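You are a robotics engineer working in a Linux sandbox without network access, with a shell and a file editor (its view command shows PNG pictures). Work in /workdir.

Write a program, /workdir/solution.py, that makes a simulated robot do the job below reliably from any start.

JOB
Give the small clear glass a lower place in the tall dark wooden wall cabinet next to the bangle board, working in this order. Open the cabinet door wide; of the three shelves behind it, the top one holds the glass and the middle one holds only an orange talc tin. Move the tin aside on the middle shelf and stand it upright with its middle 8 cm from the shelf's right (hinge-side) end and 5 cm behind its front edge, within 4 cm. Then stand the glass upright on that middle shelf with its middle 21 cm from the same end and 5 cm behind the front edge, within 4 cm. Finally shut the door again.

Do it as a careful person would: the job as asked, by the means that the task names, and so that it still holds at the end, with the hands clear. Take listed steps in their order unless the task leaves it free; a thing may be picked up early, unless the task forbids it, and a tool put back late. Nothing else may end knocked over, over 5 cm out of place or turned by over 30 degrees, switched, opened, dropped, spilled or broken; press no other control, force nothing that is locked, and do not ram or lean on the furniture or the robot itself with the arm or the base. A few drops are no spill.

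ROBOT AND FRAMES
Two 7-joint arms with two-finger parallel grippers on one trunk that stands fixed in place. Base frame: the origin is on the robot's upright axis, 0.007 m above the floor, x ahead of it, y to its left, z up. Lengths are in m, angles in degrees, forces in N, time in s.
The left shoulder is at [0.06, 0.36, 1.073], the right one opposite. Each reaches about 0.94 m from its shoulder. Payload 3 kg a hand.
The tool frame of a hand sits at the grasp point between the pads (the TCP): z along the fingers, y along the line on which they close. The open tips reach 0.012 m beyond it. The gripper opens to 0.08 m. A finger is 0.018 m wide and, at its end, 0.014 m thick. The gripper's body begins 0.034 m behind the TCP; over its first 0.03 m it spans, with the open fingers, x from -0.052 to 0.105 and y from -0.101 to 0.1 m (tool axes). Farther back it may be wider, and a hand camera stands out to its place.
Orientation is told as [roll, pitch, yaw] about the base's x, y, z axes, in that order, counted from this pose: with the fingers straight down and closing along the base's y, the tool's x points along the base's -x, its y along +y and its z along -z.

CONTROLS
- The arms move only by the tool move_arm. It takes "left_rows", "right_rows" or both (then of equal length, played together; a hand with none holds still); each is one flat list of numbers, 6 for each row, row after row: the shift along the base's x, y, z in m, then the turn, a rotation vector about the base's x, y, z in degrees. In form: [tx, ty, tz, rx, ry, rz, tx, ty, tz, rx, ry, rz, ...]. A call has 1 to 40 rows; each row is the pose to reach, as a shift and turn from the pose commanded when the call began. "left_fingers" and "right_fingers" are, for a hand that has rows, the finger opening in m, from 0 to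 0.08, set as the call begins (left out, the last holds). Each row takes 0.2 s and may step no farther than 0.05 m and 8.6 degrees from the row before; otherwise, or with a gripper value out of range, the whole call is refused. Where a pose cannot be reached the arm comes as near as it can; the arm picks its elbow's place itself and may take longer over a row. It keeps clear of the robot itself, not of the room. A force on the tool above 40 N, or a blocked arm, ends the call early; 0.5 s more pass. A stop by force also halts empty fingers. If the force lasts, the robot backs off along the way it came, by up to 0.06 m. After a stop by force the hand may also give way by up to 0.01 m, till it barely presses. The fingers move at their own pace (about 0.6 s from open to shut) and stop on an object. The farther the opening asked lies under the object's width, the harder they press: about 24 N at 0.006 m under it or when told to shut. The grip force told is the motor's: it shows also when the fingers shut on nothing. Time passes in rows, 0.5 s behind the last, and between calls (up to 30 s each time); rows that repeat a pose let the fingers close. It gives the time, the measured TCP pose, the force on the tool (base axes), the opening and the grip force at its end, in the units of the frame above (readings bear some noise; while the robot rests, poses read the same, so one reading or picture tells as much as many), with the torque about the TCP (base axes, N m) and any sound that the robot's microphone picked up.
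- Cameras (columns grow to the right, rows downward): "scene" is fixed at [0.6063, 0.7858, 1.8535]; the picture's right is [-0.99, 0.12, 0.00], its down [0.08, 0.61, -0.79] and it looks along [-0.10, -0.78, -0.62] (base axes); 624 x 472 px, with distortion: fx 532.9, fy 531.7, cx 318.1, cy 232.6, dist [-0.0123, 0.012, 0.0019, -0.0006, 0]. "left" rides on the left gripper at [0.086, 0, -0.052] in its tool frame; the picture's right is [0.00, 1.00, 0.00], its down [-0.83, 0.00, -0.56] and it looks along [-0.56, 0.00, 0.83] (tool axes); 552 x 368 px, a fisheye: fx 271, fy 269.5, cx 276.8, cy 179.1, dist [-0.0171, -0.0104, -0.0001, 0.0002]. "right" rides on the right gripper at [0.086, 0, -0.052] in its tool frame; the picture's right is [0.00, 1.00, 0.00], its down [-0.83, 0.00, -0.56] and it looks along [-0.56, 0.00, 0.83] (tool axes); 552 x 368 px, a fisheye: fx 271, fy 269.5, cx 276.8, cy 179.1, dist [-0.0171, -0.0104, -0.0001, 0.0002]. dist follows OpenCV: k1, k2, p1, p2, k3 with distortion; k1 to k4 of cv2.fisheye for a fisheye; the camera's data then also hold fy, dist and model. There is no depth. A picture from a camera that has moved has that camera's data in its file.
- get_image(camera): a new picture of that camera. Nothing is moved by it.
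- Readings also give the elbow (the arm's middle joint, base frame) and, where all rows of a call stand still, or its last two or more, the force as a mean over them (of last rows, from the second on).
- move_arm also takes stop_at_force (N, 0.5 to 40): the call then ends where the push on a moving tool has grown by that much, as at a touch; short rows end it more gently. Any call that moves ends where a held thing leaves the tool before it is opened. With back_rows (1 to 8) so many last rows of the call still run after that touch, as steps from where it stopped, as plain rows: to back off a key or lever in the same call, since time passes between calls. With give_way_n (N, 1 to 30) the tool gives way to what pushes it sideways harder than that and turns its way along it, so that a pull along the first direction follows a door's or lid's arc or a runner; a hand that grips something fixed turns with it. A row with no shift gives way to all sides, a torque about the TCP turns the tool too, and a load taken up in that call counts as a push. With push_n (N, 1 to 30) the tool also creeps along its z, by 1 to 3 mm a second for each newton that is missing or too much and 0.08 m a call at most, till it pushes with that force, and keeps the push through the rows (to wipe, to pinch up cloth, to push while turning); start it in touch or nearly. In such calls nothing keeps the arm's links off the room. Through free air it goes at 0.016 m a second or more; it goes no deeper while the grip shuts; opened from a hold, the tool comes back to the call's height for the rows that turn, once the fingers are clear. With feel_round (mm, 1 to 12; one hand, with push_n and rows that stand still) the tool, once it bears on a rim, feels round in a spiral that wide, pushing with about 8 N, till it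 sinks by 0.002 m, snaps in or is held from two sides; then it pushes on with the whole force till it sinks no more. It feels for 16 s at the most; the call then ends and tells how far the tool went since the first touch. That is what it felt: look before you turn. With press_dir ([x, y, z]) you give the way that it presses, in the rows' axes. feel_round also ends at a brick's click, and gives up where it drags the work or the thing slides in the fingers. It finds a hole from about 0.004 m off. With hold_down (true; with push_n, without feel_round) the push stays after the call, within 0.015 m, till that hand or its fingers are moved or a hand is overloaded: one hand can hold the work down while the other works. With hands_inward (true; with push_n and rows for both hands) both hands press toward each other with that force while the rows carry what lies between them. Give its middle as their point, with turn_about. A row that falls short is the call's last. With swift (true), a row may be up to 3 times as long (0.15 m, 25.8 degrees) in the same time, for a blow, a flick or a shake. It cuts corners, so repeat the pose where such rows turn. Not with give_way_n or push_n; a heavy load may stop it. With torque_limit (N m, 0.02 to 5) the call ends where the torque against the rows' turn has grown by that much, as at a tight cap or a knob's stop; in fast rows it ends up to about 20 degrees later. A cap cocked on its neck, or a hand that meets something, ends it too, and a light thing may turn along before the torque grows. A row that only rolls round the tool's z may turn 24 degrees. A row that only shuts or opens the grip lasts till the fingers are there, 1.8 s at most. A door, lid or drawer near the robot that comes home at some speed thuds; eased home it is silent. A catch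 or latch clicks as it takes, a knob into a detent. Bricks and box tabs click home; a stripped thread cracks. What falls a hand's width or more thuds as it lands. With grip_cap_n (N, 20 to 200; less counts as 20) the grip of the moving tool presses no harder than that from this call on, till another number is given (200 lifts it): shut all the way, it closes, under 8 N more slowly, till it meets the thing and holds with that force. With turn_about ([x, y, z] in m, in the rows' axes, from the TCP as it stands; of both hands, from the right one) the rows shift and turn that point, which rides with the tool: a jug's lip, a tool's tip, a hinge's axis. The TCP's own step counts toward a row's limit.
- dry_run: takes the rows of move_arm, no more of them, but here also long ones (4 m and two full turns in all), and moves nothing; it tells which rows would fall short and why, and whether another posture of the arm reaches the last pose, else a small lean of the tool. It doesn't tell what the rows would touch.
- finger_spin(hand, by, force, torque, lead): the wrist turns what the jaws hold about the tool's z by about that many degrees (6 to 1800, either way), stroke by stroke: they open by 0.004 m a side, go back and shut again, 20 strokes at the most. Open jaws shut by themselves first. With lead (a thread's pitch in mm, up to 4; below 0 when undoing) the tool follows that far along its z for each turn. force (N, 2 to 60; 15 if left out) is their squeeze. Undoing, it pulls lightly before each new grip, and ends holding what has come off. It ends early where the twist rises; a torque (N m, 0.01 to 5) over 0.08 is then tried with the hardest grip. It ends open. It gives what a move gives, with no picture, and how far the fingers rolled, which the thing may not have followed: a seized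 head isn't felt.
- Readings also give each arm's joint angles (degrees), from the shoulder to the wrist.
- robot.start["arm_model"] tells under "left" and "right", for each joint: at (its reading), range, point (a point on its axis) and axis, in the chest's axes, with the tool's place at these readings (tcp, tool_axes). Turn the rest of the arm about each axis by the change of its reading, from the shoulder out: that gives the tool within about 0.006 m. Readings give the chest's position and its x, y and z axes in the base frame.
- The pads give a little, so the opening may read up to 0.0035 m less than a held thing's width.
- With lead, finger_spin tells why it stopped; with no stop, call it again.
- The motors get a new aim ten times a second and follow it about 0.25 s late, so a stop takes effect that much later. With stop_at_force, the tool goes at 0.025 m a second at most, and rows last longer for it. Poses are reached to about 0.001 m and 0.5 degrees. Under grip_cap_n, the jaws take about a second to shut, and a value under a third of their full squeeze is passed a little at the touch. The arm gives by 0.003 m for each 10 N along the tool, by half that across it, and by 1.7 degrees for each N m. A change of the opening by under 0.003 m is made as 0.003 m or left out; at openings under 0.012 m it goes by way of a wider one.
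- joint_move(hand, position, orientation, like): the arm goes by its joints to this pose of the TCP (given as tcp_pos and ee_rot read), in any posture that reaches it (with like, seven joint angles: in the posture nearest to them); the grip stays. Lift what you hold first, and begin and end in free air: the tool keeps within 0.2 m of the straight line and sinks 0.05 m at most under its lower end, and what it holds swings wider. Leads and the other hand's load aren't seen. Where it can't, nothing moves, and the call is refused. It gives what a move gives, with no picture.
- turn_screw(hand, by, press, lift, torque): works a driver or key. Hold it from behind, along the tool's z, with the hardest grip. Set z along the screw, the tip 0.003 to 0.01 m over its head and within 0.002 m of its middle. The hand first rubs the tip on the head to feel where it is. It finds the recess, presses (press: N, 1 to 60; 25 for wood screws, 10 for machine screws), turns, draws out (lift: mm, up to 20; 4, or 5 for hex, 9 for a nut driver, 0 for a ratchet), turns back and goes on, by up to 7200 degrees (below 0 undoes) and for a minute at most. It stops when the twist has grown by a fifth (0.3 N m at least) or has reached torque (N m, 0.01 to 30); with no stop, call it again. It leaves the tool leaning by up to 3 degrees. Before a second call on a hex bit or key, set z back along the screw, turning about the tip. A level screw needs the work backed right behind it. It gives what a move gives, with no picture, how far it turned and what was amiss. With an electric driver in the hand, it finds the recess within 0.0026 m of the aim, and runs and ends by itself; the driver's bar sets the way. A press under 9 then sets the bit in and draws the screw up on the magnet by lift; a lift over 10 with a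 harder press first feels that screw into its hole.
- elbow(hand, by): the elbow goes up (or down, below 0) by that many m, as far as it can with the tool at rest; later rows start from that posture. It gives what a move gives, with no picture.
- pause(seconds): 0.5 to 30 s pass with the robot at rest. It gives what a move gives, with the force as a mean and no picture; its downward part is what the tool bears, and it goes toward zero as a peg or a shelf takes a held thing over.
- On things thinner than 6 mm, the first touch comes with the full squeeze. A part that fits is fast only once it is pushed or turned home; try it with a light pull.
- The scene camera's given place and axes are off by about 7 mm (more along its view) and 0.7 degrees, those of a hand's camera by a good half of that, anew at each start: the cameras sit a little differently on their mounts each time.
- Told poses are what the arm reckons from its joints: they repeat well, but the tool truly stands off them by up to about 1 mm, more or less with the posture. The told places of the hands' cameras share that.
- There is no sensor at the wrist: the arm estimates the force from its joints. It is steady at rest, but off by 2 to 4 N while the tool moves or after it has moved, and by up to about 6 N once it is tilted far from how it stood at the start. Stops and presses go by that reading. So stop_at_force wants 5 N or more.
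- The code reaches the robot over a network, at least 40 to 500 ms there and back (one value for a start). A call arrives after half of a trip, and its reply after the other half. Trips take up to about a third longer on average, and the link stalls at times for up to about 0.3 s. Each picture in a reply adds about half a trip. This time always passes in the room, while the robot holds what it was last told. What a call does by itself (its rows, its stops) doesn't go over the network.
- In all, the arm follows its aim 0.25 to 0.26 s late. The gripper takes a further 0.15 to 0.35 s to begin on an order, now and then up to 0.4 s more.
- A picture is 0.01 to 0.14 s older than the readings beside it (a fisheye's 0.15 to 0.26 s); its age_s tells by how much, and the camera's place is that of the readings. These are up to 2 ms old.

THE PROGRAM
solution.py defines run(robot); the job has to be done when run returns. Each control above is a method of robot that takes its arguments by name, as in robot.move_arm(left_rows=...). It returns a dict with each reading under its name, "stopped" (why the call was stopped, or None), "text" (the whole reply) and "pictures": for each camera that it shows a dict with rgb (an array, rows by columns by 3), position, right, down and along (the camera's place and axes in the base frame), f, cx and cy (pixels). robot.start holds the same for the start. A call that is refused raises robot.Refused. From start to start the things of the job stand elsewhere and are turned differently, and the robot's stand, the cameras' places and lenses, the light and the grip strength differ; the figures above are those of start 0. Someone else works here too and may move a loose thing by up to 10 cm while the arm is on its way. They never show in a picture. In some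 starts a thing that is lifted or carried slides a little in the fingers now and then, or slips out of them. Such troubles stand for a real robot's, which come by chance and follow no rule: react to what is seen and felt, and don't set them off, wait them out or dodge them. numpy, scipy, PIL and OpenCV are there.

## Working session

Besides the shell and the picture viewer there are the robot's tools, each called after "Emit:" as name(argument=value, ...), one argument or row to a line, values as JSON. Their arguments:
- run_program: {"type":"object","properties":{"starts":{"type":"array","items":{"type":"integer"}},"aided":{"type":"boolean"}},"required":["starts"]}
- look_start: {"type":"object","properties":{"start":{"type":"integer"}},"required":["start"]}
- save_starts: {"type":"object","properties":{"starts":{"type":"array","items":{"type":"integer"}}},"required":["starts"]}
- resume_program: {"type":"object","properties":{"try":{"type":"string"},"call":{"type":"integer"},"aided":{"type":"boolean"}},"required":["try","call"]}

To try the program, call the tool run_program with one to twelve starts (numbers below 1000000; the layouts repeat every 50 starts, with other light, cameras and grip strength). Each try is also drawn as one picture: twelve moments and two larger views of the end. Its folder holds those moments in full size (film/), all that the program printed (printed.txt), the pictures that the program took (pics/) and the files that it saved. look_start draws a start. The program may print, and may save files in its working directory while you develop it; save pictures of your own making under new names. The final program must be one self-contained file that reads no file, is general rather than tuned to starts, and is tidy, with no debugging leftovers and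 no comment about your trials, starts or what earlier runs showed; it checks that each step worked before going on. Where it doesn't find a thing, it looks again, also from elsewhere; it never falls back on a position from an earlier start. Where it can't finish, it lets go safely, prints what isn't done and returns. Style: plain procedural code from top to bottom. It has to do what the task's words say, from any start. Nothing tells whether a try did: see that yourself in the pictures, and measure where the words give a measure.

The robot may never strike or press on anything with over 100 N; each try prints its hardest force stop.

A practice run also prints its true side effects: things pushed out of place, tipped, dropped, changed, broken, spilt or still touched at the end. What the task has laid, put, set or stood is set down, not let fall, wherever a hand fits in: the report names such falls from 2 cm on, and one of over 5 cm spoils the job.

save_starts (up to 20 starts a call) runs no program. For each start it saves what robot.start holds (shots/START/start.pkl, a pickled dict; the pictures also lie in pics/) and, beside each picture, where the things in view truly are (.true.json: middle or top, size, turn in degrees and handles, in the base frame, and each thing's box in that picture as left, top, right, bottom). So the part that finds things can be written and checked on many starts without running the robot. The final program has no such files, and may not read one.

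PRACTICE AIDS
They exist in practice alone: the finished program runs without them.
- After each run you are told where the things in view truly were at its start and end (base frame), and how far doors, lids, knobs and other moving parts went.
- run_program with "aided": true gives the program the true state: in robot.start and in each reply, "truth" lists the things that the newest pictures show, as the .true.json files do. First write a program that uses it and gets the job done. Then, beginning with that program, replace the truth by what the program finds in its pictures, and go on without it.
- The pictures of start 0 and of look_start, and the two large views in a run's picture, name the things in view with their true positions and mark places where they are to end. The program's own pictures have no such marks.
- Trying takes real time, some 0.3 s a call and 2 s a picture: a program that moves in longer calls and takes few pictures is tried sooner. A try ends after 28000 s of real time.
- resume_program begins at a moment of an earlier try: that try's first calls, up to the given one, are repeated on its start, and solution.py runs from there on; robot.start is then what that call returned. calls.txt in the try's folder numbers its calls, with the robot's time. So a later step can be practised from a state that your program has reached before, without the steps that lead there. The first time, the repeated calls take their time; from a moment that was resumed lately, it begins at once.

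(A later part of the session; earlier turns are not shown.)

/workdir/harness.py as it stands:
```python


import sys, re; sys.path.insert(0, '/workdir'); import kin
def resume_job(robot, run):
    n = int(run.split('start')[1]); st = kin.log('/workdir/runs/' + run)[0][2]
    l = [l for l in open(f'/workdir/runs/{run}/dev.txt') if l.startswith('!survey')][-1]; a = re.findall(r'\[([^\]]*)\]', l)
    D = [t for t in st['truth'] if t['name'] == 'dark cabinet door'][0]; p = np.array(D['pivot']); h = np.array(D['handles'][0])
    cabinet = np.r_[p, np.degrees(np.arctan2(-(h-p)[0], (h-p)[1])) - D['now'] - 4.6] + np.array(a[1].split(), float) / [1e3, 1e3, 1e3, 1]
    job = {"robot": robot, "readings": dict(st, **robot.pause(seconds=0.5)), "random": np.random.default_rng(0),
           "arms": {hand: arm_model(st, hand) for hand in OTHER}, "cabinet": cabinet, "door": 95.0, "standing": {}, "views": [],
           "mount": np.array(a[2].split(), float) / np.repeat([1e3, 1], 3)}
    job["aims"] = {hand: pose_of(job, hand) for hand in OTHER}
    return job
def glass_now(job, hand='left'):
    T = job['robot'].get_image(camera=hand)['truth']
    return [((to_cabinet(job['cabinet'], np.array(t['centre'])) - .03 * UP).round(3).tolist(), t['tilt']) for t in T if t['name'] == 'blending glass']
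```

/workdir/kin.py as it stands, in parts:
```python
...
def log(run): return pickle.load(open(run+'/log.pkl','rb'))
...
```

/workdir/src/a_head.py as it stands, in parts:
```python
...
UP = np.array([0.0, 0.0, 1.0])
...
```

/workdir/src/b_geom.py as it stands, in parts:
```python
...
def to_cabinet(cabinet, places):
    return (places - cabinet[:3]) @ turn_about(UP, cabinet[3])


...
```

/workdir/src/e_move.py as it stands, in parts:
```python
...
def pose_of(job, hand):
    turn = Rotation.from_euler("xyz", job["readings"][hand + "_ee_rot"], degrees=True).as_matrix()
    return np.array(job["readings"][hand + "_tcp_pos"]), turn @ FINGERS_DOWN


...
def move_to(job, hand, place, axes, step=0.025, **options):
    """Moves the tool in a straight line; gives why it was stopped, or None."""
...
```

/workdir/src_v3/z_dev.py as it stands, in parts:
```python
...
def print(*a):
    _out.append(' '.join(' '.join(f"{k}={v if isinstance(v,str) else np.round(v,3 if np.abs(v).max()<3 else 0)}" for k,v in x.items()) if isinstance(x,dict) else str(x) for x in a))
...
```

```bash
cd /workdir && cat src/f_job.py src/z_dev.py; cat ev.py; ls runs | tail -30
```

```text
# ---------------------------------------------------------------- the cabinet and its door

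def find_cabinet(job):
    """Draws the hands back and finds the cabinet roughly; tilts them to look again if need be."""
    for hand, side in (("left", 1), ("right", -1)):
        place, axes = job["aims"][hand]
        if place[0] > 0.35:
            move_to(job, hand, place + [-0.02, 0.03 * side, 0], axes)
            move_to(job, hand, np.array([0.3, place[1] + 0.03 * side, 1.42]), axes, step=0.04)
    for _ in range(3):
        cabinet, fit = rough_cabinet([photo(job, hand) for hand in OTHER], job["random"])
        print("!rough", dev_true(dict(job, cabinet=cabinet), "cabinet"), round(fit, 2))  # DEV
        if fit > 0.62:
            job["cabinet"] = cabinet
            return
        for hand in OTHER:
            place, axes = job["aims"][hand]
            move_to(job, hand, place + 0.03 * UP, turn_about([0, 1, 0], -15.0) @ axes)
    raise Unfinished("the cabinet isn't in sight")


def survey(job, views, target, strips):
    """Measures the cabinet's pose by its pale strips, from views given as eye and roll."""
    for shift in ((0, 0, 0), (0.04, 0.06, 0.05)):
        for eye, roll in views:
            job["views"].append((look(job, np.add(eye, shift), target, roll, 0.06), strips))
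        matched = fit_cabinet(job)
        print("!survey", [matched.count(s) for s in STRIPS], dev_true(job, "cabinet"), job["mount"] * np.repeat([1e3, 1], 3))  # DEV
        if all(matched.count(strip) >= 2 for strip in strips):
            return
    raise Unfinished("the cabinet's edges aren't found")


def measure_door(job):
    """Measures the door's angle from two views of the face that the left hand can get at."""
    turn, side = turn_about(UP, job["door"]), -1 if job["door"] < 55 else 1
    angles = np.arange(max(job["door"] - 35, -1), job["door"] + 20, 0.2)
    for eyes in (((0.26, 0.16, 1.45), (0.26, 0.32, 1.45)), ((0.2, 0.4, 1.5), (0.2, 0.26, 1.5))):
        pictures = [look(job, turn @ [side * x, y, z], turn @ [0, 0.27, 1.38], 180, 0.03) for x, y, z in eyes]
        angle = find_door(job, pictures, angles)
        if angle is not None:
            job["door"] = max(angle, 0.0)
            return
    raise Unfinished("the door isn't found")


def lead_door(job, grip):
    """Leads the held handle round the hinge, yielding to the door's true radius, and presses a door home."""
    hand, cabinet, end = grip["hand"], job["cabinet"].copy(), max(grip["to"], 2.0)
    for angle in np.linspace(job["door"], end, int(abs(end - job["door"]) / 16) + 2)[1:]:
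        step = angle - job["door"]
        stopped = follow(job, hand, *handle_poses(cabinet, grip, job["door"] + step * eased(abs(step) / 2.5)))
        place, axes = pose_of(job, hand)
        x, y, _ = to_cabinet(cabinet, place + PAD_AHEAD * axes[:, 2])
        job["door"] = np.degrees(np.arctan2(-x, y) - np.arctan2(-HANDLE[0], HANDLE[1]))
        if stopped or not holds(job, hand, HANDLE_WIDTH):
            return False
        outward = turn_about(UP, cabinet[3] + angle)[:, 1]
        cabinet[:3] += outward * (outward @ (place - job["aims"][hand][0]))
    if grip["to"] < end:
        for force, first in ((12, 1.8), (30, 0.4)):
            follow(job, hand, *handle_poses(cabinet, grip, np.arange(first, -1.6, -0.2)), stop_at_force=force)
            if "click" in job["readings"]["text"]:
                break
        job["door"] = 0.0
    return True


def swing_once(job, grip):
    """Takes the handle, swings the door as planned and lets go; gives whether the hold was kept."""
    hand = grip["hand"]
    places, axes = handle_poses(job["cabinet"], grip, np.array([job["door"]]))
    kept = feel_to(job, hand, places[0], axes[0])
    if kept:
        set_fingers(job, hand, 0.0, grip_cap_n=200)
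        kept = holds(job, hand, HANDLE_WIDTH) and lead_door(job, grip)
        set_fingers(job, hand, HANDLE_OPENING)
    place, axes = job["aims"][hand]
    move_to(job, hand, place - HANDLE_STAND_OFF * axes[:, 2], axes)
    return kept


def swing_door(job, target):
    """Brings the door to the target angle, with a new grip where one doesn't go all the way."""
    for _ in range(8):
        if abs(job["door"] - target) < (3 if target else 1):
            return
        grip = plan_swing(job, target)
        hand = grip["hand"]
        print("!swing", grip)  # DEV
        if grip["slack"] < 0.2:
            continue
        park(job, OTHER[hand])
        set_fingers(job, hand, HANDLE_OPENING)
        if not travel(job, hand, grip["posture"]) or not is_free(job, hand, swing_path(job["cabinet"], grip)):
            continue
        if not swing_once(job, grip) or job["door"] == 0:
            park(job, "right")
            measure_door(job)
        print("!swung", job["door"], dev_true(job, "door"))  # DEV
    raise Unfinished(f"the door stays at {job['door']:.0f} degrees")


# ---------------------------------------------------------------- the things on the shelves

def note(job, thing, foot):
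    job["standing"][thing["name"]] = (foot, thing["radius"], thing["height"])


def locate(job, thing):
    """The foot of a thing, sought from several sides, first on the shelf where it stood last."""
    last = job["standing"][thing["name"]][0][2] if thing["name"] in job["standing"] else thing["shelf"]
    shelves = sorted({thing["shelf"], MIDDLE_SHELF_Z}, key=lambda shelf: abs(shelf - last))
    for y, shelf in itertools.product((0.19, 0.33, 0.12), shelves):
        picture = look(job, [-0.14, y, shelf + 0.26], [0.08, 0.19, shelf + 0.05], 0, 0.04)
        for sought in CANS + [thing] if shelf == TOP_SHELF_Z else [thing]:
            foot = find_thing(job, picture, sought, shelf)
            if foot is not None:
                note(job, sought, foot)
        if foot is not None:
            return foot
    raise Unfinished(f"the {thing['name']} isn't seen standing on a shelf")


def without(job, thing):
    """The job with that thing left out of the obstacles."""
    return dict(job, standing={name: shape for name, shape in job["standing"].items() if name != thing["name"]})


def close_in(job, thing, foot, way):
    """Brings the open fingers round the thing, watching it; gives its foot, or None if it has moved."""
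    heading = turn_about(UP, way["take"] + way["slant"])[:, 0]
    for distance in (0.075, 0.048, 0.0):
        seen = find_thing(job, photo(job), thing, foot[2])
        if seen is None or np.linalg.norm(seen - foot) > 0.007:
            return None
        pose = hold_pose(job["cabinet"], thing, way["pitch"], seen - distance * heading, way["take"])
        if not feel_to(job, "left", *pose):
            return None
    return seen


def set_down(job, place, axes):
    """Lowers the held thing till the shelf bears it."""
    feel_to(job, "left", place - 0.006 * UP, axes, force=5, step=0.003)


def carry(job, thing, poses):
    """Carries the held thing through the stations and lowers it; where that is stopped, takes it back."""
    names = [name for name in ("lifted", "out", "down", "over") if name in poses]
    for index, name in enumerate(names):
        stopped = move_to(job, "left", *poses[name], step=0.006 if name == "lifted" else 0.02)
        photo(job)  # DEV
        if not holds(job, "left", 2 * thing["radius"]):
            return
        if stopped:
            for earlier in reversed(names[:index]):
                move_to(job, "left", *poses[earlier])
            set_down(job, *poses["at"])
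            return
    set_down(job, *poses["put"])


def move_thing(job, thing, foot, way):
    """One try at taking the thing from foot to its goal; the hand ends empty before the shelves."""
    set_fingers(job, "left", FULL_OPENING)
    path = carry_path(job["cabinet"], thing, foot, way)
    if not travel(job, "left", way["posture"]) or not is_free(without(job, thing), "left", path):
        return
    foot = close_in(job, thing, foot, way)
    if foot is not None:
        poses = {name: hold_pose(job["cabinet"], thing, way["pitch"], *station)
                 for name, station in carry_stations(thing, foot, way).items()}
        photo(job)  # DEV
        set_fingers(job, "left", 0.0, grip_cap_n=30)
        if holds(job, "left", 2 * thing["radius"]):
            carry(job, thing, poses)
        set_fingers(job, "left", FULL_OPENING)
        photo(job)  # DEV
        x, y, z = to_cabinet(job["cabinet"], pose_of(job, "left")[0])
        note(job, thing, np.array([x, y, TOP_SHELF_Z if z > TOP_SHELF_Z else MIDDLE_SHELF_Z]))
    place, axes = job["aims"]["left"]
    back = np.cross(axes[:, 1], UP)
    move_to(job, "left", place + (0.06 if foot is None else THING_STAND_OFF) * back + LIFT * UP, axes)
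    photo(job)  # DEV


def feel_through(job, hand, poses):
    """Moves gently from pose to pose, and back the same way at a touch; gives whether it got through."""
    passed = [job["aims"][hand]]
    for pose in poses:
        if not feel_to(job, hand, *pose):
            for earlier in reversed(passed):
                move_to(job, hand, *earlier)
            return False
        photo(job, hand)  # DEV
        passed.append(pose)
    return True


def pinch_opening(aside):
    """The opening that spans the glass from that far off its middle, or else puts one finger into it."""
    astride = 2 * max(aside - 0.007, GLASS["radius"] + 0.006 - aside)
    return min(astride, FULL_OPENING) if aside > ACROSS else FULL_OPENING


def pinch_and_draw(job, foot, way):
    """Pinches the glass if it still stands at foot, slides it along the shelf and lets go."""
    hand = way["hand"]
    seen = find_thing(job, photo(job, hand), GLASS, foot[2])
    if seen is None or np.linalg.norm(seen - foot) > 0.025:
        return
    poses = {name: pinch_pose(job["cabinet"], way, *station) for name, station in draw_stations(foot, way).items()}
    if not feel_through(job, hand, [poses[name] for name in ("in", "above", "at")]):
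        return
    for opening in (0.04, 0.02, 0.0):
        set_fingers(job, hand, opening, grip_cap_n=20)
    photo(job, hand)  # DEV
    drawn = feel_through(job, hand, [poses[name] for name in ("back", "front", "put")])
    set_fingers(job, hand, 0.02 if abs(way["aside"]) > ACROSS else FULL_OPENING)
    for name in ("over", "away") if drawn else ("above", "in", "before"):
        move_to(job, hand, *poses[name], step=0.01)
        photo(job, hand)  # DEV


def draw_forward(job, foot):
    """One try at drawing the glass from where no full grip fits to the front of its shelf."""
    way = plan_draw(without(job, GLASS), "left", foot)
    print("!draw", foot, way)  # DEV
    if way["slack"] < 0.3:
        swing_door(job, widest_angle(job["cabinet"], WIDEST_OPEN))
        way = max((plan_draw(without(job, GLASS), hand, foot) for hand in OTHER), key=lambda plan: plan["merit"])
        print("!draw", foot, way)  # DEV
    if way["slack"] < 0.1:
        raise Unfinished("the glass stands out of reach")
    hand, path = way["hand"], draw_path(job["cabinet"], foot, way)
    park(job, OTHER[hand])
    set_fingers(job, hand, pinch_opening(abs(way["aside"])))
    if travel(job, hand, way["posture"]) and is_free(without(job, GLASS), hand, path):
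        pinch_and_draw(job, foot, way)
    park(job, "right")


def arrange(job, steps):
    """Moves the tin and then the glass, till a fresh look shows both upright at their goals."""
    for _ in range(10):
        for thing in (TIN, GLASS):
            foot = locate(job, thing)
            steps[f"place the {thing['name']}"] = placed = np.linalg.norm(foot - thing["goal"]) < 0.02
            if not placed:
                break
        else:
            return
        way = plan_carry(without(job, thing), thing, foot)
        print("!carry", thing["name"], foot, way)  # DEV
        if way["slack"] < 0.3 and foot[2] == TOP_SHELF_Z:
            draw_forward(job, foot)
        elif way["slack"] > 0.1:
            move_thing(job, thing, foot, way)
    raise Unfinished(f"the {thing['name']} can't be brought to its place")


def run(robot):
    job = {"robot": robot, "readings": dict(robot.start), "random": np.random.default_rng(0),
           "arms": {hand: arm_model(robot.start, hand) for hand in OTHER},
           "cabinet": None, "door": AJAR, "standing": {}, "views": [], "mount": np.zeros(6)}
    job["aims"] = {hand: pose_of(job, hand) for hand in OTHER}
    steps = dict.fromkeys(("open the door", "place the tin", "place the glass", "shut the door"), False)
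    try:
        find_cabinet(job)
        park(job, "right")
        survey(job, FRONT_VIEWS, (0, 0.25, 1.3), ("hinge side", "far side"))
        measure_door(job)
        swing_door(job, widest_angle(job["cabinet"], WIDE_OPEN))
        steps["open the door"] = True
        park(job, "right")
        survey(job, SHELF_VIEWS, (0.05, 0.25, 1.18), ("far side", "top shelf", "middle shelf"))
        arrange(job, steps)
        swing_door(job, 0.0)
        print("Done: the tin and the glass stand on the middle shelf, and the door is shut.")
    except (Unfinished, robot.Refused) as trouble:
        print(f"Not done: {', '.join(step for step, done in steps.items() if not done)} ({trouble}).")


# DEV wrapper
import pickle, time, traceback
np.set_printoptions(suppress=True, linewidth=200, precision=4, legacy="1.25")
_run, _print, _out = run, print, []
def print(*a):
    _out.append(' '.join(' '.join(f"{k}={v if isinstance(v,str) else np.round(v,3 if np.abs(v).max()<3 else 0)}" for k,v in x.items()) if isinstance(x,dict) else str(x) for x in a))
def dev_true(job, what, foot=None):
    T = getattr(job.get("robot"), "truth", None)
    if not T: return ''
    D = job["robot"].door
    if what == "door": return 'true %s' % D['now']
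    if what == "cabinet":
        D = job["robot"].door0; p = np.array(D['pivot']); h = np.array(D['handles'][0])
        return ((job["cabinet"] - np.r_[p, np.degrees(np.arctan2(-(h-p)[0], (h-p)[1])) - D['now'] - 4.6]) * [1e3, 1e3, 1e3, 1]).round(1)
    name, height = {"tin": ("talc tin", .125), "glass": ("blending glass", .06), "can": ("body spray can", .17)}[what.split()[-1]]
    e = [to_base(job["cabinet"], foot) + height / 2 * UP - t['centre'] for t in T if t['name'] == name]
    return (min(e, key=np.linalg.norm) * 1e3).round(1) if e else 'none'
class Spy:
    def __init__(s, robot):
        s.r = robot; s.start = robot.start; s.Refused = robot.Refused; s.log = [('start', {}, robot.start)]; s.truth = robot.start.get('truth'); s.door = s.door0 = ([t for t in s.truth or [] if t['name'] == 'dark cabinet door'] or [None])[0]
    def __getattr__(s, name):
        def f(**k):
            try: r = getattr(s.r, name)(**k)
            except s.r.Refused as e:
                print('!REFUSED', name, e, np.round(k.get('like', 0))); raise
            s.log.append((name, k, r)); s.truth = r.get('truth'); s.door = ([t for t in s.truth or [] if t['name'] == 'dark cabinet door'] or [s.door])[0]
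            h = k.get('hand') or ('right' if 'right_rows' in k else 'left')
            if name in ('move_arm', 'joint_move'):
                extra = [l for l in r['text'].split('\n') if not l.startswith(('left_', 'right_', 'time', 'chest', 'head', 'left joints', 'right joints'))]
                door = [t['now'] for t in r.get('truth', []) if t['name'] == 'dark cabinet door']
                print('  ', len(s.log) - 1, name[:4], h[0], r['time'], r[h+'_tcp_pos'], np.round(r[h+'_joint angles']).astype(int), 'F', r[h+'_force'], 'w', r[h+'_grip_width'], r[h+'_grip_force'], door, [e[:130] for e in extra] or '')
            if name == 'get_image': print('  ', len(s.log) - 1, 'picture', sum(n == 'get_image' for n, _, _ in s.log) - 1, [(t['name'][-5:], t['centre'], t['tilt']) for t in r.get('truth', []) if t['name'] in ('talc tin', 'blending glass')])
            return r
        return f
def run(robot):
    spy = Spy(robot); t = time.process_time()
    try: _run(spy)
    except Exception: print('!CRASH', traceback.format_exc())
    pickle.dump(spy.log, open('log.pkl', 'wb')); open('dev.txt', 'w').write('\n'.join(_out) + '\n')
    _print('\n'.join(l for l in _out if l.startswith(('!CRASH', '!!', 'Not done', 'Done'))))
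import sys,glob,re,kin,numpy as np
from kin import Rz
from scipy.spatial.transform import Rotation as R
for run in sorted(glob.glob(sys.argv[1]),key=lambda r:(r[:8],int(r.split('start')[1]))):
    L=kin.log(run); D=[t for n,k,r in L for t in r.get('truth',[]) if t['name']=='dark cabinet door'][0]
    p=np.array(D['pivot']); h=np.array(D['handles'][0]); yaw=np.degrees(np.arctan2(-(h-p)[0],(h-p)[1]))-D['now']-4.6
    rd={}; last={}; ev=[]; rel={}; cans={}
    for i,(n,k,r) in enumerate(L):
        if n!='get_image': rd.update(r)
        for t in r.get('truth') or []:
            H={'talc tin':.125,'blending glass':.06,'body spray can':.17}.get(t['name'])
            if not H or t['centre'][2]>1.7: continue
            c=(np.array(t['centre'])-p)@Rz(yaw)-[0,0,H/2]; nm=t['name'].split()[-1]
            if nm=='can':
                if c[1]<.29 and c[2]>1.2: cans.setdefault(0,c); cans[1]=c
                continue
            if nm=='tin' and abs(t['size'][2]-.125)>.001 and t['tilt']<5: continue
            held=rd['left_grip_force']>8 and np.linalg.norm(np.array(t['centre'])-rd['left_tcp_pos'])<.09
            if held:
                A=R.from_euler('xyz',rd['left_ee_rot'],degrees=True).as_matrix(); q=(np.array(t['centre'])-rd['left_tcp_pos'])@A
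                if nm in rel and np.linalg.norm(q-rel[nm])>.003: ev.append(f"{i}:slide {nm} {((q-rel[nm])@A.T*1e3).round()} tilt{t['tilt']}")
                rel[nm]=q
            else:
                if nm in last and np.linalg.norm(c-last[nm][0])>.006: ev.append(f"{i}:{'fell' if nm in rel else 'jump'} {nm} {last[nm][0].round(3)}->{c.round(3)} tilt{t['tilt']}")
                rel.pop(nm,None)
            last[nm]=(c,t['tilt'])
    txt=open(run+'/dev.txt').read()
    e=lambda nm,g:f"{((last[nm][0]-g)*1e3).round().astype(int)}{'' if last[nm][1]<3 else ' TILT'}"
    print(run[5:],'OK ' if 'Done:' in txt else 'BAD',e('tin',[.082,.09,.95]),e('glass',[.082,.22,.95]),'can',cans[0][:2].round(3),round(np.linalg.norm(cans[1]-cans[0])*1e3),'sl',[float(x) for x in re.findall(r'!(?:carry|swing|draw).*slack=(\S+)',txt)][:12],*ev)
025_start7
026_start11
027_start11
027_start13
027_start14
027_start24
027_start7
028_start14
029_start13
030_start24
031_start7
032_start11
033_start13
034_start26
034_start27
034_start28
034_start29
034_start30
034_start31
034_start32
034_start33
034_start34
034_start36
034_start37
034_start38
035_start26
036_start31
037_start13
038_start24
039_start7
```

```bash
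cd /workdir && grep -n -i "stop\|!draw\|!swing" runs/036_start31/dev.txt | cut -c1-420 | head -30; cat runs/036_start31/printed.txt | head; ls runs/036_start31 runs/036_start31/pics | head -60
```

```text
13:!draw [0.145 0.165 1.32 ] lane=-7.0 lane y=0.126 bend=0.2 take=20.0 early=0.953 put=-10.0 x=0.066 y=0.136 away=-28.0 aside=0.006 pitch=5.0 ahead=0.002 hand=left posture=[ -30.   16.   79.   95. -107.   45.  -84.] slack=-1.5 merit=-19.0
15:!swing from=95.0 to=108.0 flip=0.38 pitch=6.0 skew0=30.0 skew1=-33.0 skew2=-6.0 hand=right posture=[-58.  -8.  38. 138.  43. 126.  27.] slack=2.004 merit=28.0
41:!draw [0.145 0.165 1.32 ] lane=-18.0 lane y=0.121 bend=0.403 take=4.0 early=0.043 put=-20.0 x=0.061 y=0.138 away=-19.0 aside=-0.049 pitch=24.0 ahead=0.009 hand=right posture=[ -79.  -64.   67.   92.   42.   46. -159.] slack=0.909 merit=12.0
85:!draw [0.145 0.165 1.32 ] lane=-7.0 lane y=0.125 bend=0.2 take=19.0 early=0.04 put=1.929 x=0.063 y=0.135 away=-13.0 aside=-0.003 pitch=3.0 ahead=0.004 hand=left posture=[ 108.   48.  -96.  102.    6.   -0. -138.] slack=-1.5 merit=-19.0
86:!draw [0.145 0.165 1.32 ] lane=-16.0 lane y=0.121 bend=0.422 take=0.03 early=0.383 put=-19.0 x=0.062 y=0.135 away=-24.0 aside=-0.054 pitch=25.0 ahead=0.006 hand=right posture=[ -75.  -56.   71.   94.   32.   41. -156.] slack=0.851 merit=11.0
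121:   106 move r 489.5 [0.8035, -0.0778, 1.3759] [-108  -48   97   69   30   35 -160] F [-1.3, -0.3, -0.2] w 0.0045 20.4 [107.6] ['stops so far: 1, the hardest at 40 N', 'stopped in row 4 (right hand): the force on the tool passed its limit at 40 N (the readings are from after the stop); the commande']
122:   107 move r 490.9 [0.7857, -0.0821, 1.3766] [-103  -50   91   72   27   39 -154] F [0.3, -0.9, 0.6] w 0.0045 20.3 [107.6] ['stops so far: 1, the hardest at 40 N']
124:   110 move r 494.4 [0.7453, -0.0719, 1.3767] [ -93  -51   85   81   25   38 -152] F [-0.6, -1.1, 0.5] w 0.0045 20.6 [107.6] ['stops so far: 1, the hardest at 40 N']
126:   113 move r 496.4 [0.7452, -0.0755, 1.3769] [ -93  -51   85   81   25   39 -150] F [-0.6, -1.5, 0.2] w 0.0045 20.1 [107.6] ['stops so far: 1, the hardest at 40 N']
128:   116 move r 499.5 [0.7453, -0.0753, 1.3769] [ -93  -51   85   81   25   39 -150] F [-0.6, -1.3, 0.3] w 0.0204 0.1 [107.6] ['stops so far: 1, the hardest at 40 N']
129:   117 move r 500.7 [0.7454, -0.076, 1.3952] [ -94  -50   85   77   24   41 -150] F [-1.4, -1.8, -0.4] w 0.0204 0.0 [107.6] ['stops so far: 1, the hardest at 40 N']
131:   120 move r 505.5 [0.6625, -0.0402, 1.3952] [ -79  -56   74   87   22   48 -144] F [-0.5, -1.3, 0.4] w 0.0204 0.1 [107.6] ['stops so far: 1, the hardest at 40 N']
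133:   123 join r 508.8 [0.6271, 0.0153, 1.4566] [ -74  -54   72   84   17   42 -113] F [-0.8, -2.2, 0.8] w 0.0204 0.0 [107.6] ['stops so far: 1, the hardest at 40 N']
134:   124 join r 510.2 [0.5782, 0.0677, 1.5165] [-70 -54  69  80  16  38 -84] F [-1.3, -2.8, -1.5] w 0.0204 0.1 [107.6] ['stops so far: 1, the hardest at 40 N']
135:   125 join r 511.7 [0.5188, 0.114, 1.5735] [-67 -55  66  77  16  32 -54] F [-0.7, -1.4, -0.5] w 0.0204 0.1 [107.6] ['stops so far: 1, the hardest at 40 N']
136:   126 join r 513.2 [0.4474, 0.1534, 1.6265] [-63 -56  62  74  17  29 -26] F [-0.7, -0.8, -0.5] w 0.0204 0.1 [107.6] ['stops so far: 1, the hardest at 40 N']
137:   127 join r 514.5 [0.4821, -0.0494, 1.7577] [-81 -55  47  69  20  28 -14] F [-0.5, -1.7, 0.2] w 0.0204 0.1 [107.6] ['stops so far: 1, the hardest at 40 N']
138:   128 join r 515.8 [0.4181, -0.1857, 1.8525] [-100  -55   31   64   26   30   -3] F [-2.1, -2.6, -0.1] w 0.0204 0.0 [107.6] ['stops so far: 1, the hardest at 40 N']
139:   129 join r 517.2 [0.3322, -0.2202, 1.907] [-118  -55   16   58   31   31    9] F [-1.7, 0.2, -1.2] w 0.0204 0.1 [107.6] ['stops so far: 1, the hardest at 40 N']
140:   130 join r 518.5 [0.2745, -0.2764, 1.9072] [-101  -52   16   64   30   36  -12] F [-1.7, 0.4, 0.3] w 0.0204 0.0 [107.6] ['stops so far: 1, the hardest at 40 N']
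141:   131 join r 519.8 [0.2731, -0.3383, 1.8846] [-84 -48  17  70  29  40 -33] F [-1.9, 0.0, -0.3] w 0.0204 0.1 [107.6] ['stops so far: 1, the hardest at 40 N']
142:   132 join r 521.1 [0.3182, -0.3758, 1.8406] [-70 -44  17  75  32  45 -56] F [-3.7, -0.3, -0.5] w 0.0204 0.1 [107.6] ['stops so far: 1, the hardest at 40 N']
143:   133 join r 522.4 [0.3882, -0.368, 1.7777] [-52 -40  18  81  30  48 -76] F [-1.7, -2.1, -1.5] w 0.0204 0.0 [107.6] ['stops so far: 1, the hardest at 40 N']
144:   134 join r 523.8 [0.3081, -0.4343, 1.755] [-35 -41   3  80  17  65 -50] F [-0.2, -1.7, -0.3] w 0.0204 0.1 [107.6] ['stops so far: 1, the hardest at 40 N']
145:   135 join r 525.3 [0.2384, -0.5222, 1.7016] [-25 -42 -10  77  10  83 -26] F [-1.7, -0.9, 1.0] w 0.0204 0.1 [107.6] ['stops so far: 1, the hardest at 40 N']
146:   136 join r 526.7 [0.1815, -0.6119, 1.6188] [-10 -42 -25  76   0 100   0] F [-1.4, -1.6, -0.4] w 0.0204 0.0 [107.6] ['stops so far: 1, the hardest at 40 N']
147:   137 join l 528.3 [0.3318, 0.5596, 1.5913] [  2 -43 -17  91 -13  81  -1] F [-0.8, 0.1, 2.0] w 0.0801 0.0 [107.6] ['stops so far: 1, the hardest at 40 N']
148:   138 join l 529.6 [0.4364, 0.4174, 1.5544] [ 14 -44  -8 107 -27  63  -2] F [0.7, 1.5, 1.6] w 0.0801 0.0 [107.6] ['stops so far: 1, the hardest at 40 N']
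149:   139 join l 531.6 [0.4504, 0.2153, 1.4921] [ 27 -45   0 124 -41  44  -3] F [1.7, -0.2, 0.2] w 0.0801 0.0 [107.6] ['stops so far: 1, the hardest at 40 N']
150:   140 join l 532.8 [0.5156, 0.1954, 1.424] [ 40 -36 -10 124 -54  44 -10] F [1.4, 1.3, 0.9] w 0.0801 0.0 [107.6] ['stops so far: 1, the hardest at 40 N']
!! 034_start31
Done: ok
runs/036_start31:
calls.txt
dev.txt
film
film.png
log.pkl
pics
printed.txt
solution.py

runs/036_start31/pics:
214_left.json
214_left.png
219_left.json
219_left.png
280_left.json
280_left.png
284_left.json
284_left.png
309_right.json
309_right.png
312_right.json
312_right.png
315_right.json
315_right.png
318_right.json
318_right.png
324_right.json
324_right.png
328_right.json
328_right.png
331_right.json
331_right.png
334_right.json
334_right.png
338_right.json
338_right.png
342_right.json
342_right.png
368_left.json
368_left.png
372_left.json
372_left.png
377_left.json
377_left.png
380_left.json
380_left.png
384_left.json
384_left.png
387_left.json
387_left.png
391_left.json
391_left.png
394_left.json
394_left.png
397_left.json
397_left.png
400_left.json
400_left.png
406_left.json
```

```bash
cd /workdir && sed -n 42,122p runs/036_start31/dev.txt | cut -c1-260 | grep -v " join " | head -50; python - <<'E'
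import kin
L=kin.log('runs/036_start31')
n,k,r=L[106]
print(r['text']); print({a:(b if a!='right_rows' else len(b)//6) for a,b in k.items()})
import numpy as np
print(np.array(k['right_rows']).reshape(-1,6).round(4))
E
```

```text
   33 move r 349.0 [0.3667, -0.3907, 1.1033] [-56   2  26 129  35 127  27] F [-0.1, -1.3, 0.6] w 0.0795 0.1 [107.6] 
!landed right [ -79.  -64.   67.   92.   42.   46. -159.] [ -72.4  -50.    74.    93.9   17.3   39.1 -146.5]
replay -0.02332114219665532
!landed left [ 87.   1. -35. 112. -67.  74. -30.] [ 73.    0.6 -21.1 112.  -67.2  74.6 -30.3]
!landed left [ 88.   3. -41. 118. -89.  60. -38.] [ 69.8   2.2 -22.8 118.3 -89.5  60.8 -38.2]
   64 picture 2 [('c tin', [0.775, -0.097, 1.005], 0), ('glass', [0.836, -0.019, 1.343], 0)]
see tin [0.082 0.089 0.95 ] 1.0 0.48 [-0.2  0.1  0.3]
   68 picture 3 [('c tin', [0.775, -0.097, 1.005], 0), ('glass', [0.836, -0.019, 1.343], 0)]
see first can [0.073 0.246 1.32 ] 1.0 0.66 [-1.4 -0.6 -0.2]
see second can [0.071 0.32  1.32 ] 1.0 0.57 [-1.7 -1.2 -0.2]
see glass [0.145 0.165 1.32 ] 1.0 0.58 [-0.5 -0.4 -0.2]
!carry glass [0.145 0.165 1.32 ] pitch=15.0 take=8.0 slant=-0.473 put=-41.0 out=-18.0 down=10.0 out x=-0.046 out y=-0.001 down y=0.253 hand=left posture=[  60.   20.  -29.   78.  -64.   41. -100.] slack=-2.0 merit=-36.0
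!draw [0.145 0.165 1.32 ] lane=-7.0 lane y=0.125 bend=0.2 take=19.0 early=0.04 put=1.929 x=0.063 y=0.135 away=-13.0 aside=-0.003 pitch=3.0 ahead=0.004 hand=left posture=[ 108.   48.  -96.  102.    6.   -0. -138.] slack=-1.5 merit=-19.0
!draw [0.145 0.165 1.32 ] lane=-16.0 lane y=0.121 bend=0.422 take=0.03 early=0.383 put=-19.0 x=0.062 y=0.135 away=-24.0 aside=-0.054 pitch=25.0 ahead=0.006 hand=right posture=[ -75.  -56.   71.   94.   32.   41. -156.] slack=0.851 merit=11.0
   77 move r 443.5 [0.1822, -0.612, 1.6193] [-10 -42 -25  75   0 100   0] F [-0.7, -2.7, 0.3] w 0.0795 0.0 [107.6] 
replay 0.8509291853663662
   91 picture 4 [('c tin', [0.775, -0.097, 1.005], 0), ('glass', [0.836, -0.019, 1.343], 0)]
see glass [0.161 0.172 1.32 ] 1.0 0.49 [15.3  7.  -0.2]
   92 move r 469.2 [0.7848, -0.0826, 1.3945] [-105  -50   91   68   28   42 -154] F [-1.9, -0.8, -0.4] w 0.0795 0.1 [107.6] 
   94 picture 5 [('c tin', [0.775, -0.097, 1.005], 0), ('glass', [0.836, -0.019, 1.343], 0)]
   95 move r 473.8 [0.8352, -0.0726, 1.3942] [-121  -46  110   56   36   36 -172] F [-0.6, -1.5, 0.3] w 0.0795 0.0 [107.6] 
   97 picture 6 [('c tin', [0.775, -0.097, 1.005], 0), ('glass', [0.836, -0.019, 1.343], 0)]
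   98 move r 476.4 [0.8349, -0.0731, 1.3762] [-118  -46  110   61   36   32 -172] F [-0.7, -1.0, 1.5] w 0.0795 0.0 [107.6] 
   100 picture 7 [('c tin', [0.775, -0.097, 1.005], 0), ('glass', [0.836, -0.019, 1.343], 0)]
   101 move r 481.2 [0.835, -0.0731, 1.3761] [-118  -46  110   61   36   33 -172] F [-0.9, -1.1, 1.4] w 0.0395 0.1 [107.6] 
   102 move r 483.6 [0.835, -0.073, 1.3761] [-118  -46  110   61   36   33 -172] F [-0.9, -0.9, 1.5] w 0.0196 0.1 [107.6] 
   103 move r 486.1 [0.8349, -0.073, 1.3761] [-118  -46  110   61   36   33 -172] F [-0.9, -1.0, 1.6] w 0.0045 20.9 [107.6] 
   105 picture 8 [('c tin', [0.775, -0.097, 1.005], 0), ('glass', [0.836, -0.048, 1.343], 1)]
   106 move r 489.5 [0.8035, -0.0778, 1.3759] [-108  -48   97   69   30   35 -160] F [-1.3, -0.3, -0.2] w 0.0045 20.4 [107.6] ['stops so far: 1, the hardest at 40 N', 'stopped in row 4 (right hand): the force on the tool passed its limit at 40 N (the readings 
   107 move r 490.9 [0.7857, -0.0821, 1.3766] [-103  -50   91   72   27   39 -154] F [0.3, -0.9, 0.6] w 0.0045 20.3 [107.6] ['stops so far: 1, the hardest at 40 N']
time: 489.5
left_tcp_pos: [0.1821, 0.6122, 1.6197]
left_ee_rot: [-22.5, -41.9, 44.7]
left_force: [-0.1, 0.1, 1.6]
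left_torque: [0.18, 0.19, -0.1]
left_grip_width: 0.0801
left_grip_force: 0.1
left_joint angles: [-10.2, -41.8, -25.0, 74.9, 0.2, 100.1, 0.0]
left_elbow: [-0.099, 0.3669, 1.358]
right_tcp_pos: [0.8035, -0.0778, 1.3759]
right_ee_rot: [-0.2, 65.2, 171.1]
right_force: [-1.3, -0.3, -0.2]
right_torque: [-0.23, 0.07, 0.01]
right_grip_width: 0.0045
right_grip_force: 20.4
right_joint angles: [-107.5, -48.1, 97.3, 69.2, 30.1, 35.1, -160.0]
right_elbow: [0.211, -0.1539, 1.2761]
right joints allow a turn about the tool's z of: [290.0, -70.0]
chest position: [0.0001, 0.0002, 1.0729]
chest axes: [[1.0, 0.0, 0.0], [0.0, 1.0, 0.0], [0.0, 0.0, 1.0]]
stops so far: 1, the hardest at 40 N
stopped in row 4 (right hand): the force on the tool passed its limit at 40 N (the readings are from after the stop); the commanded pose is now the measured one
{'right_rows': 5, 'stop_at_force': 10}
[[ -0.005  -0.001   0.      0.     -0.     -1.54 ]
 [ -0.017  -0.003   0.      0.     -0.     -5.571]
 [ -0.033  -0.006   0.      0.     -0.    -10.554]
 [ -0.045  -0.008   0.      0.     -0.    -14.586]
 [ -0.05   -0.009   0.      0.     -0.    -16.126]]
```

```bash
cd /workdir && for r in 029_start13 037_start13; do echo == $r; grep -n "stopped in\|!draw.*right" runs/$r/dev.txt | cut -c1-330 | head; done; cat tb.sh t3.py; cat runs/033_start13/dev.txt | cut -c1-170 | head -50
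```

```text
== 029_start13
37:!draw [0.115 0.08  1.32 ] take=-10.0 turn=25.0 early=0.0 x=0.058 y=0.141 away=-15.0 side=1.0 pitch=25.0 ahead=0.007 sweep=0.0 hand=right posture=[ -81.  -65.   65.   97.   50.   45. -169.] slack=0.627 merit=13.0
110:!draw [0.115 0.08  1.32 ] take=-10.0 turn=22.0 early=0.051 x=0.06 y=0.134 away=-8.0 side=1.0 pitch=24.0 ahead=0.006 sweep=0.0 hand=right posture=[ -71.  -44.   72.   99.   13.   34. -148.] slack=0.57 merit=13.0
142:   122 move r 541.5 [0.7862, -0.144, 1.3798] [-102  -39   97   80   10   32 -148] F [-1.1, -0.7, -1.0] w 0.0043 19.2 [107.6] ["stopped in row 2 (right hand): the force on the tool changed by as much as was asked; the commanded pose now lies on the row's lin"]
183:!draw [0.115 0.077 1.32 ] take=-10.0 turn=27.0 early=0.027 x=0.063 y=0.135 away=-23.0 side=1.0 pitch=28.0 ahead=0.007 sweep=0.002 hand=right posture=[ -77.  -53.   70.   95.   33.   42. -161.] slack=0.561 merit=13.0
206:   181 move r 659.6 [0.7822, -0.1427, 1.3974] [-103  -46   90   74   27   41 -158] F [-0.4, -0.6, -1.7] w 0.0425 0.0 [107.6] ["stopped in row 7 (right hand): the force on the tool changed by as much as was asked; the commanded pose now lies on the row's lin"]
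237:!draw [0.114 0.078 1.32 ] take=-9.0 turn=24.0 early=0.0 x=0.061 y=0.138 away=-15.0 side=1.0 pitch=28.0 ahead=0.006 sweep=0.004 hand=right posture=[ -78.  -56.   68.   96.   39.   44. -165.] slack=0.574 merit=12.0
269:   237 move r 771.5 [0.78, -0.1413, 1.397] [-103  -49   87   74   33   43 -161] F [-0.9, 0.9, -1.1] w 0.0455 0.1 [107.6] ["stopped in row 8 (right hand): the force on the tool changed by as much as was asked; the commanded pose now lies on the row's lin"]
306:!draw [0.114 0.078 1.32 ] take=-22.0 turn=21.0 early=0.013 x=0.061 y=0.135 away=-22.0 side=0.0 pitch=14.0 ahead=0.006 sweep=0.007 hand=right posture=[ -71.  -45.   76.  100.  -17.   35. -117.] slack=0.542 merit=13.0
399:   366 move l 987.7 [0.781, -0.0325, 0.9878] [  54   47  -34   81 -119   16  -30] F [0.4, -2.4, 1.4] w 0.0536 30.5 [107.6] ["stopped in row 12 (left hand): the force on the tool changed by as much as was asked; the commanded pose now lies on the row's lin"]
== 037_start13
41:!draw [0.115 0.08  1.32 ] lane=-7.0 lane y=0.124 bend=0.211 take=-20.0 early=0.24 put=-0.66 x=0.068 y=0.136 away=-24.0 aside=0.007 pitch=14.0 ahead=0.005 hand=right posture=[ 117.   43. -111.  112.   -6.   16. -133.] slack=0.612 merit=10.0
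76:   70 move r 433.4 [0.7902, -0.1577, 1.3628] [  80   44  -87   86   -8   24 -126] F [0.3, 1.0, -1.3] w 0.0544 18.1 [107.6] ["stopped in row 2 (right hand): the force on the tool changed by as much as was asked; the commanded pose now lies on the row's lin"]
77:   71 move r 434.5 [0.7885, -0.1561, 1.3623] [  81   44  -87   87   -8   23 -126] F [0.6, 1.5, -1.9] w 0.0544 18.1 [107.6] ["stopped in row 1 (right hand): the force on the tool changed by as much as was asked; the commanded pose now lies on the row's lin"]
78:   72 move r 435.6 [0.7858, -0.1541, 1.3621] [  82   43  -88   88   -9   22 -126] F [0.0, -0.2, -1.1] w 0.0544 17.8 [107.6] ["stopped in row 2 (right hand): the force on the tool changed by as much as was asked; the commanded pose now lies on the row's lin"]
155:   154 move l 545.6 [0.7809, -0.0328, 0.9875] [  58   49  -40   81 -111   15  -33] F [2.2, -2.5, 1.5] w 0.0537 31.1 [107.6] ["stopped in row 12 (left hand): the force on the tool changed by as much as was asked; the commanded pose now lies on the row's lin"]
156:   155 move l 546.9 [0.781, -0.0328, 0.9875] [  59   49  -40   81 -110   15  -34] F [2.2, -2.4, 1.5] w 0.0537 31.9 [107.6] ["stopped in row 3 (left hand): the force on the tool changed by as much as was asked; the commanded pose now lies on the row's line"]
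201:   198 move r 623.5 [0.6954, 0.1495, 1.102] [-87 -69  99  83  64  34   4] F [-1.5, -1.1, -2.9] w 0.0119 30.5 [-0.0] ['heard: click', "stopped in row 17 (right hand): the force on the tool changed by as much as was asked; the commanded pose now lies on the row's li"]
cd /workdir; cat src/[a-f]_*.py src/z_dev.py harness.py $1 > solution.py
def _run(robot):
    job = resume_job(robot, '020_start13'); hand = 'right'
    L = kin.log('/workdir/runs/029_start13'); d = np.reshape(L[181][1]['right_rows'], (-1, 6))[-1, :3]; d /= np.linalg.norm(d)
    place, axes = job['aims'][hand]
    for s in np.r_[0.04, 0.07, np.arange(0.085, 0.14, 0.005)]:
        st = move_to(job, hand, place + s * d, axes, stop_at_force=20); r = job['readings']
        print('!!', round(s, 3), to_cabinet(job['cabinet'], pose_of(job, hand)[0]), r['right_force'], r['right_torque'], np.round(r['right_joint angles'], 1), st)
    for k in range(4):
        st = move_to(job, hand, place + (0.05 if k % 2 == 0 else 0.14) * d, axes, stop_at_force=8); print('!!', to_cabinet(job['cabinet'], pose_of(job, hand)[0]), st)
   2 move r 655.9 [0.7093, -0.1212, 1.397] [ -84  -47   77   90   26   40 -158] F [0.0, -1.2, -2.1] w 0.0425 0.0 [107.6] 
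!! 0.04 [0.019 0.123 1.401] [0.0, -1.2, -2.1] [0.3, -0.12, 0.06] [ -83.8  -47.1   77.2   89.8   26.4   39.7 -157.7] None
   3 move r 657.6 [0.7383, -0.1304, 1.3971] [ -91  -47   82   84   28   40 -158] F [-0.5, 0.1, -1.2] w 0.0425 0.1 [107.6] 
!! 0.07 [0.049 0.117 1.401] [-0.5, 0.1, -1.2] [0.2, -0.15, -0.01] [ -91.2  -46.6   81.6   84.3   27.5   40.  -158.4] None
   4 move r 659.0 [0.7523, -0.1349, 1.397] [ -95  -46   84   81   27   40 -158] F [-0.7, -1.2, -1.7] w 0.0425 0.1 [107.6] 
!! 0.085 [0.063 0.115 1.401] [-0.7, -1.2, -1.7] [0.18, -0.02, 0.14] [ -94.9  -46.3   84.1   81.4   27.4   40.2 -158.4] None
   5 move r 659.7 [0.7574, -0.1366, 1.3969] [ -96  -46   85   80   27   40 -158] F [-0.7, -0.8, -1.8] w 0.0425 0.1 [107.6] 
!! 0.09 [0.068 0.114 1.401] [-0.7, -0.8, -1.8] [0.17, 0.07, -0.03] [ -96.3  -46.2   85.    80.3   27.4   40.3 -158.3] None
   6 move r 660.5 [0.7623, -0.1375, 1.3972] [ -98  -46   86   79   28   40 -158] F [-0.7, -1.1, -1.4] w 0.0425 0.0 [107.6] 
!! 0.095 [0.073 0.113 1.401] [-0.7, -1.1, -1.4] [0.18, -0.13, 0.25] [ -97.6  -46.2   85.9   79.2   27.5   40.5 -158.3] None
   7 move r 661.3 [0.7671, -0.1387, 1.3964] [ -99  -46   87   78   28   40 -158] F [-2.0, -0.6, -1.4] w 0.0425 0.1 [107.6] 
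!! 0.1 [0.078 0.113 1.401] [-2.0, -0.6, -1.4] [0.11, -0.17, 0.07] [ -98.9  -46.2   86.7   78.2   27.5   40.5 -158.3] None
   8 move r 662.1 [0.7716, -0.1399, 1.3974] [-100  -46   88   77   28   41 -158] F [-2.1, -0.8, -1.9] w 0.0425 0.2 [107.6] 
!! 0.105 [0.083 0.112 1.402] [-2.1, -0.8, -1.9] [0.11, -0.22, 0.18] [-100.3  -46.2   87.6   76.9   27.5   40.9 -158.2] None
   9 move r 662.8 [0.7767, -0.1414, 1.3972] [-102  -46   88   76   28   41 -158] F [-1.6, -0.3, -1.3] w 0.0425 0.1 [107.6] 
!! 0.11 [0.088 0.111 1.401] [-1.6, -0.3, -1.3] [0.05, -0.02, 0.11] [-101.7  -46.3   88.4   75.7   27.6   41.1 -158.1] None
   10 move r 663.6 [0.7815, -0.143, 1.3971] [-103  -46   89   74   28   42 -158] F [-1.4, 0.6, -0.9] w 0.0425 0.1 [107.6] 
!! 0.115 [0.093 0.11  1.401] [-1.4, 0.6, -0.9] [0.13, 0.08, -0.05] [-103.2  -46.5   89.2   74.3   27.6   41.5 -157.9] None
   11 move r 664.4 [0.7858, -0.144, 1.3965] [-104  -47   90   73   28   42 -158] F [-1.1, 0.9, -0.8] w 0.0425 0.1 [107.6] 
!! 0.12 [0.098 0.11  1.401] [-1.1, 0.9, -0.8] [0.11, -0.16, -0.01] [-104.5  -46.6   90.    73.3   27.7   41.6 -157.9] None
   12 move r 665.2 [0.7906, -0.1454, 1.397] [-106  -47   91   72   28   42 -158] F [-0.3, -0.1, -0.4] w 0.0425 0.1 [107.6] 
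!! 0.125 [0.103 0.109 1.401] [-0.3, -0.1, -0.4] [0.15, 0.05, -0.05] [-105.9  -46.6   90.9   72.1   27.9   41.7 -158. ] None
   13 move r 666.0 [0.7958, -0.1474, 1.3966] [-107  -47   92   71   28   42 -158] F [-0.6, -1.1, -0.8] w 0.0425 0.1 [107.6] 
!! 0.13 [0.108 0.108 1.401] [-0.6, -1.1, -0.8] [0.08, -0.03, -0.05] [-107.4  -46.6   91.9   70.8   28.    41.9 -158.1] None
   14 move r 666.7 [0.8007, -0.1486, 1.3968] [-109  -47   93   69   28   42 -158] F [-1.3, -0.5, -0.5] w 0.0425 0.0 [107.6] 
!! 0.135 [0.113 0.107 1.401] [-1.3, -0.5, -0.5] [0.37, -0.09, -0.06] [-109.   -46.7   92.9   69.3   28.2   42.3 -158.1] None
   15 move r 667.5 [0.8052, -0.1506, 1.3971] [-110  -47   94   68   28   43 -158] F [-1.4, -0.4, -0.4] w 0.0425 0.0 [107.6] 
!! 0.14 [0.118 0.106 1.401] [-1.4, -0.4, -0.4] [0.26, 0.06, 0.13] [-110.5  -46.9   93.6   67.9   28.3   42.6 -158. ] None
   16 move r 669.4 [0.7824, -0.1425, 1.3972] [-103  -46   90   74   27   41 -158] F [-1.7, 3.4, 0.2] w 0.0425 0.0 [107.6] ["stopped in row 3 (right hand): the force on th
!! [0.094 0.111 1.401] stopped in row 3 (right hand): the force on the tool changed by as much as was asked; the commanded pose now lies on the row's line, as far along a
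   17 move r 671.0 [0.805, -0.1514, 1.3968] [-110  -46   94   68   28   42 -158] F [-0.3, 0.6, 0.1] w 0.0425 0.1 [107.6] 
!! [0.118 0.105 1.401] None
   18 move r 672.5 [0.7953, -0.1478, 1.3958] [-107  -46   93   71   27   42 -158] F [1.0, 1.3, 0.2] w 0.0425 0.1 [107.6] ["stopped in row 2 (right hand): the force on the
!! [0.107 0.107 1.4  ] stopped in row 2 (right hand): the force on the tool changed by as much as was asked; the commanded pose now lies on the row's line, as far along a
   19 move r 673.7 [0.8054, -0.1514, 1.3976] [-111  -46   94   68   27   43 -158] F [0.5, -0.4, -1.6] w 0.0425 0.1 [107.6] 
!! [0.118 0.105 1.402] None
```

```bash
cd /workdir && cat > t3.py <<'E'
def _run(robot):
    job = resume_job(robot, '020_start13'); hand = 'right'
    L = kin.log('/workdir/runs/029_start13'); d = np.reshape(L[181][1]['right_rows'], (-1, 6))[-1, :3]; d /= np.linalg.norm(d)
    place, axes = job['aims'][hand]; side = np.cross(UP, d)
    def sweep(tag, off):
        move_to(job, hand, place + off + 0.03 * d, axes); out = []
        for s in (0.14, 0.03, 0.14, 0.03):
            for _ in range(6):
                st = move_to(job, hand, place + off + s * d, axes, stop_at_force=7)
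                if not st: break
                out.append((s, round(float(to_cabinet(job['cabinet'], pose_of(job, hand)[0])[0]), 3), job['readings']['right_force']))
        print('!!', tag, np.round(job['readings']['right_joint angles']), out)
    sweep('plain', 0 * d)
    sweep('+y4', 0.004 * side)
    sweep('+z30', 0.03 * UP)
    sweep('+z130 +y40', 0.15 * UP + 0.0 * side)
    move_to(job, hand, place + 0.03 * d, axes)
    job['readings'].update(robot.elbow(hand=hand, by=0.04))
    sweep('elbow', 0 * d)
E
sh tb.sh t3.py
```

```text
(no output)
```

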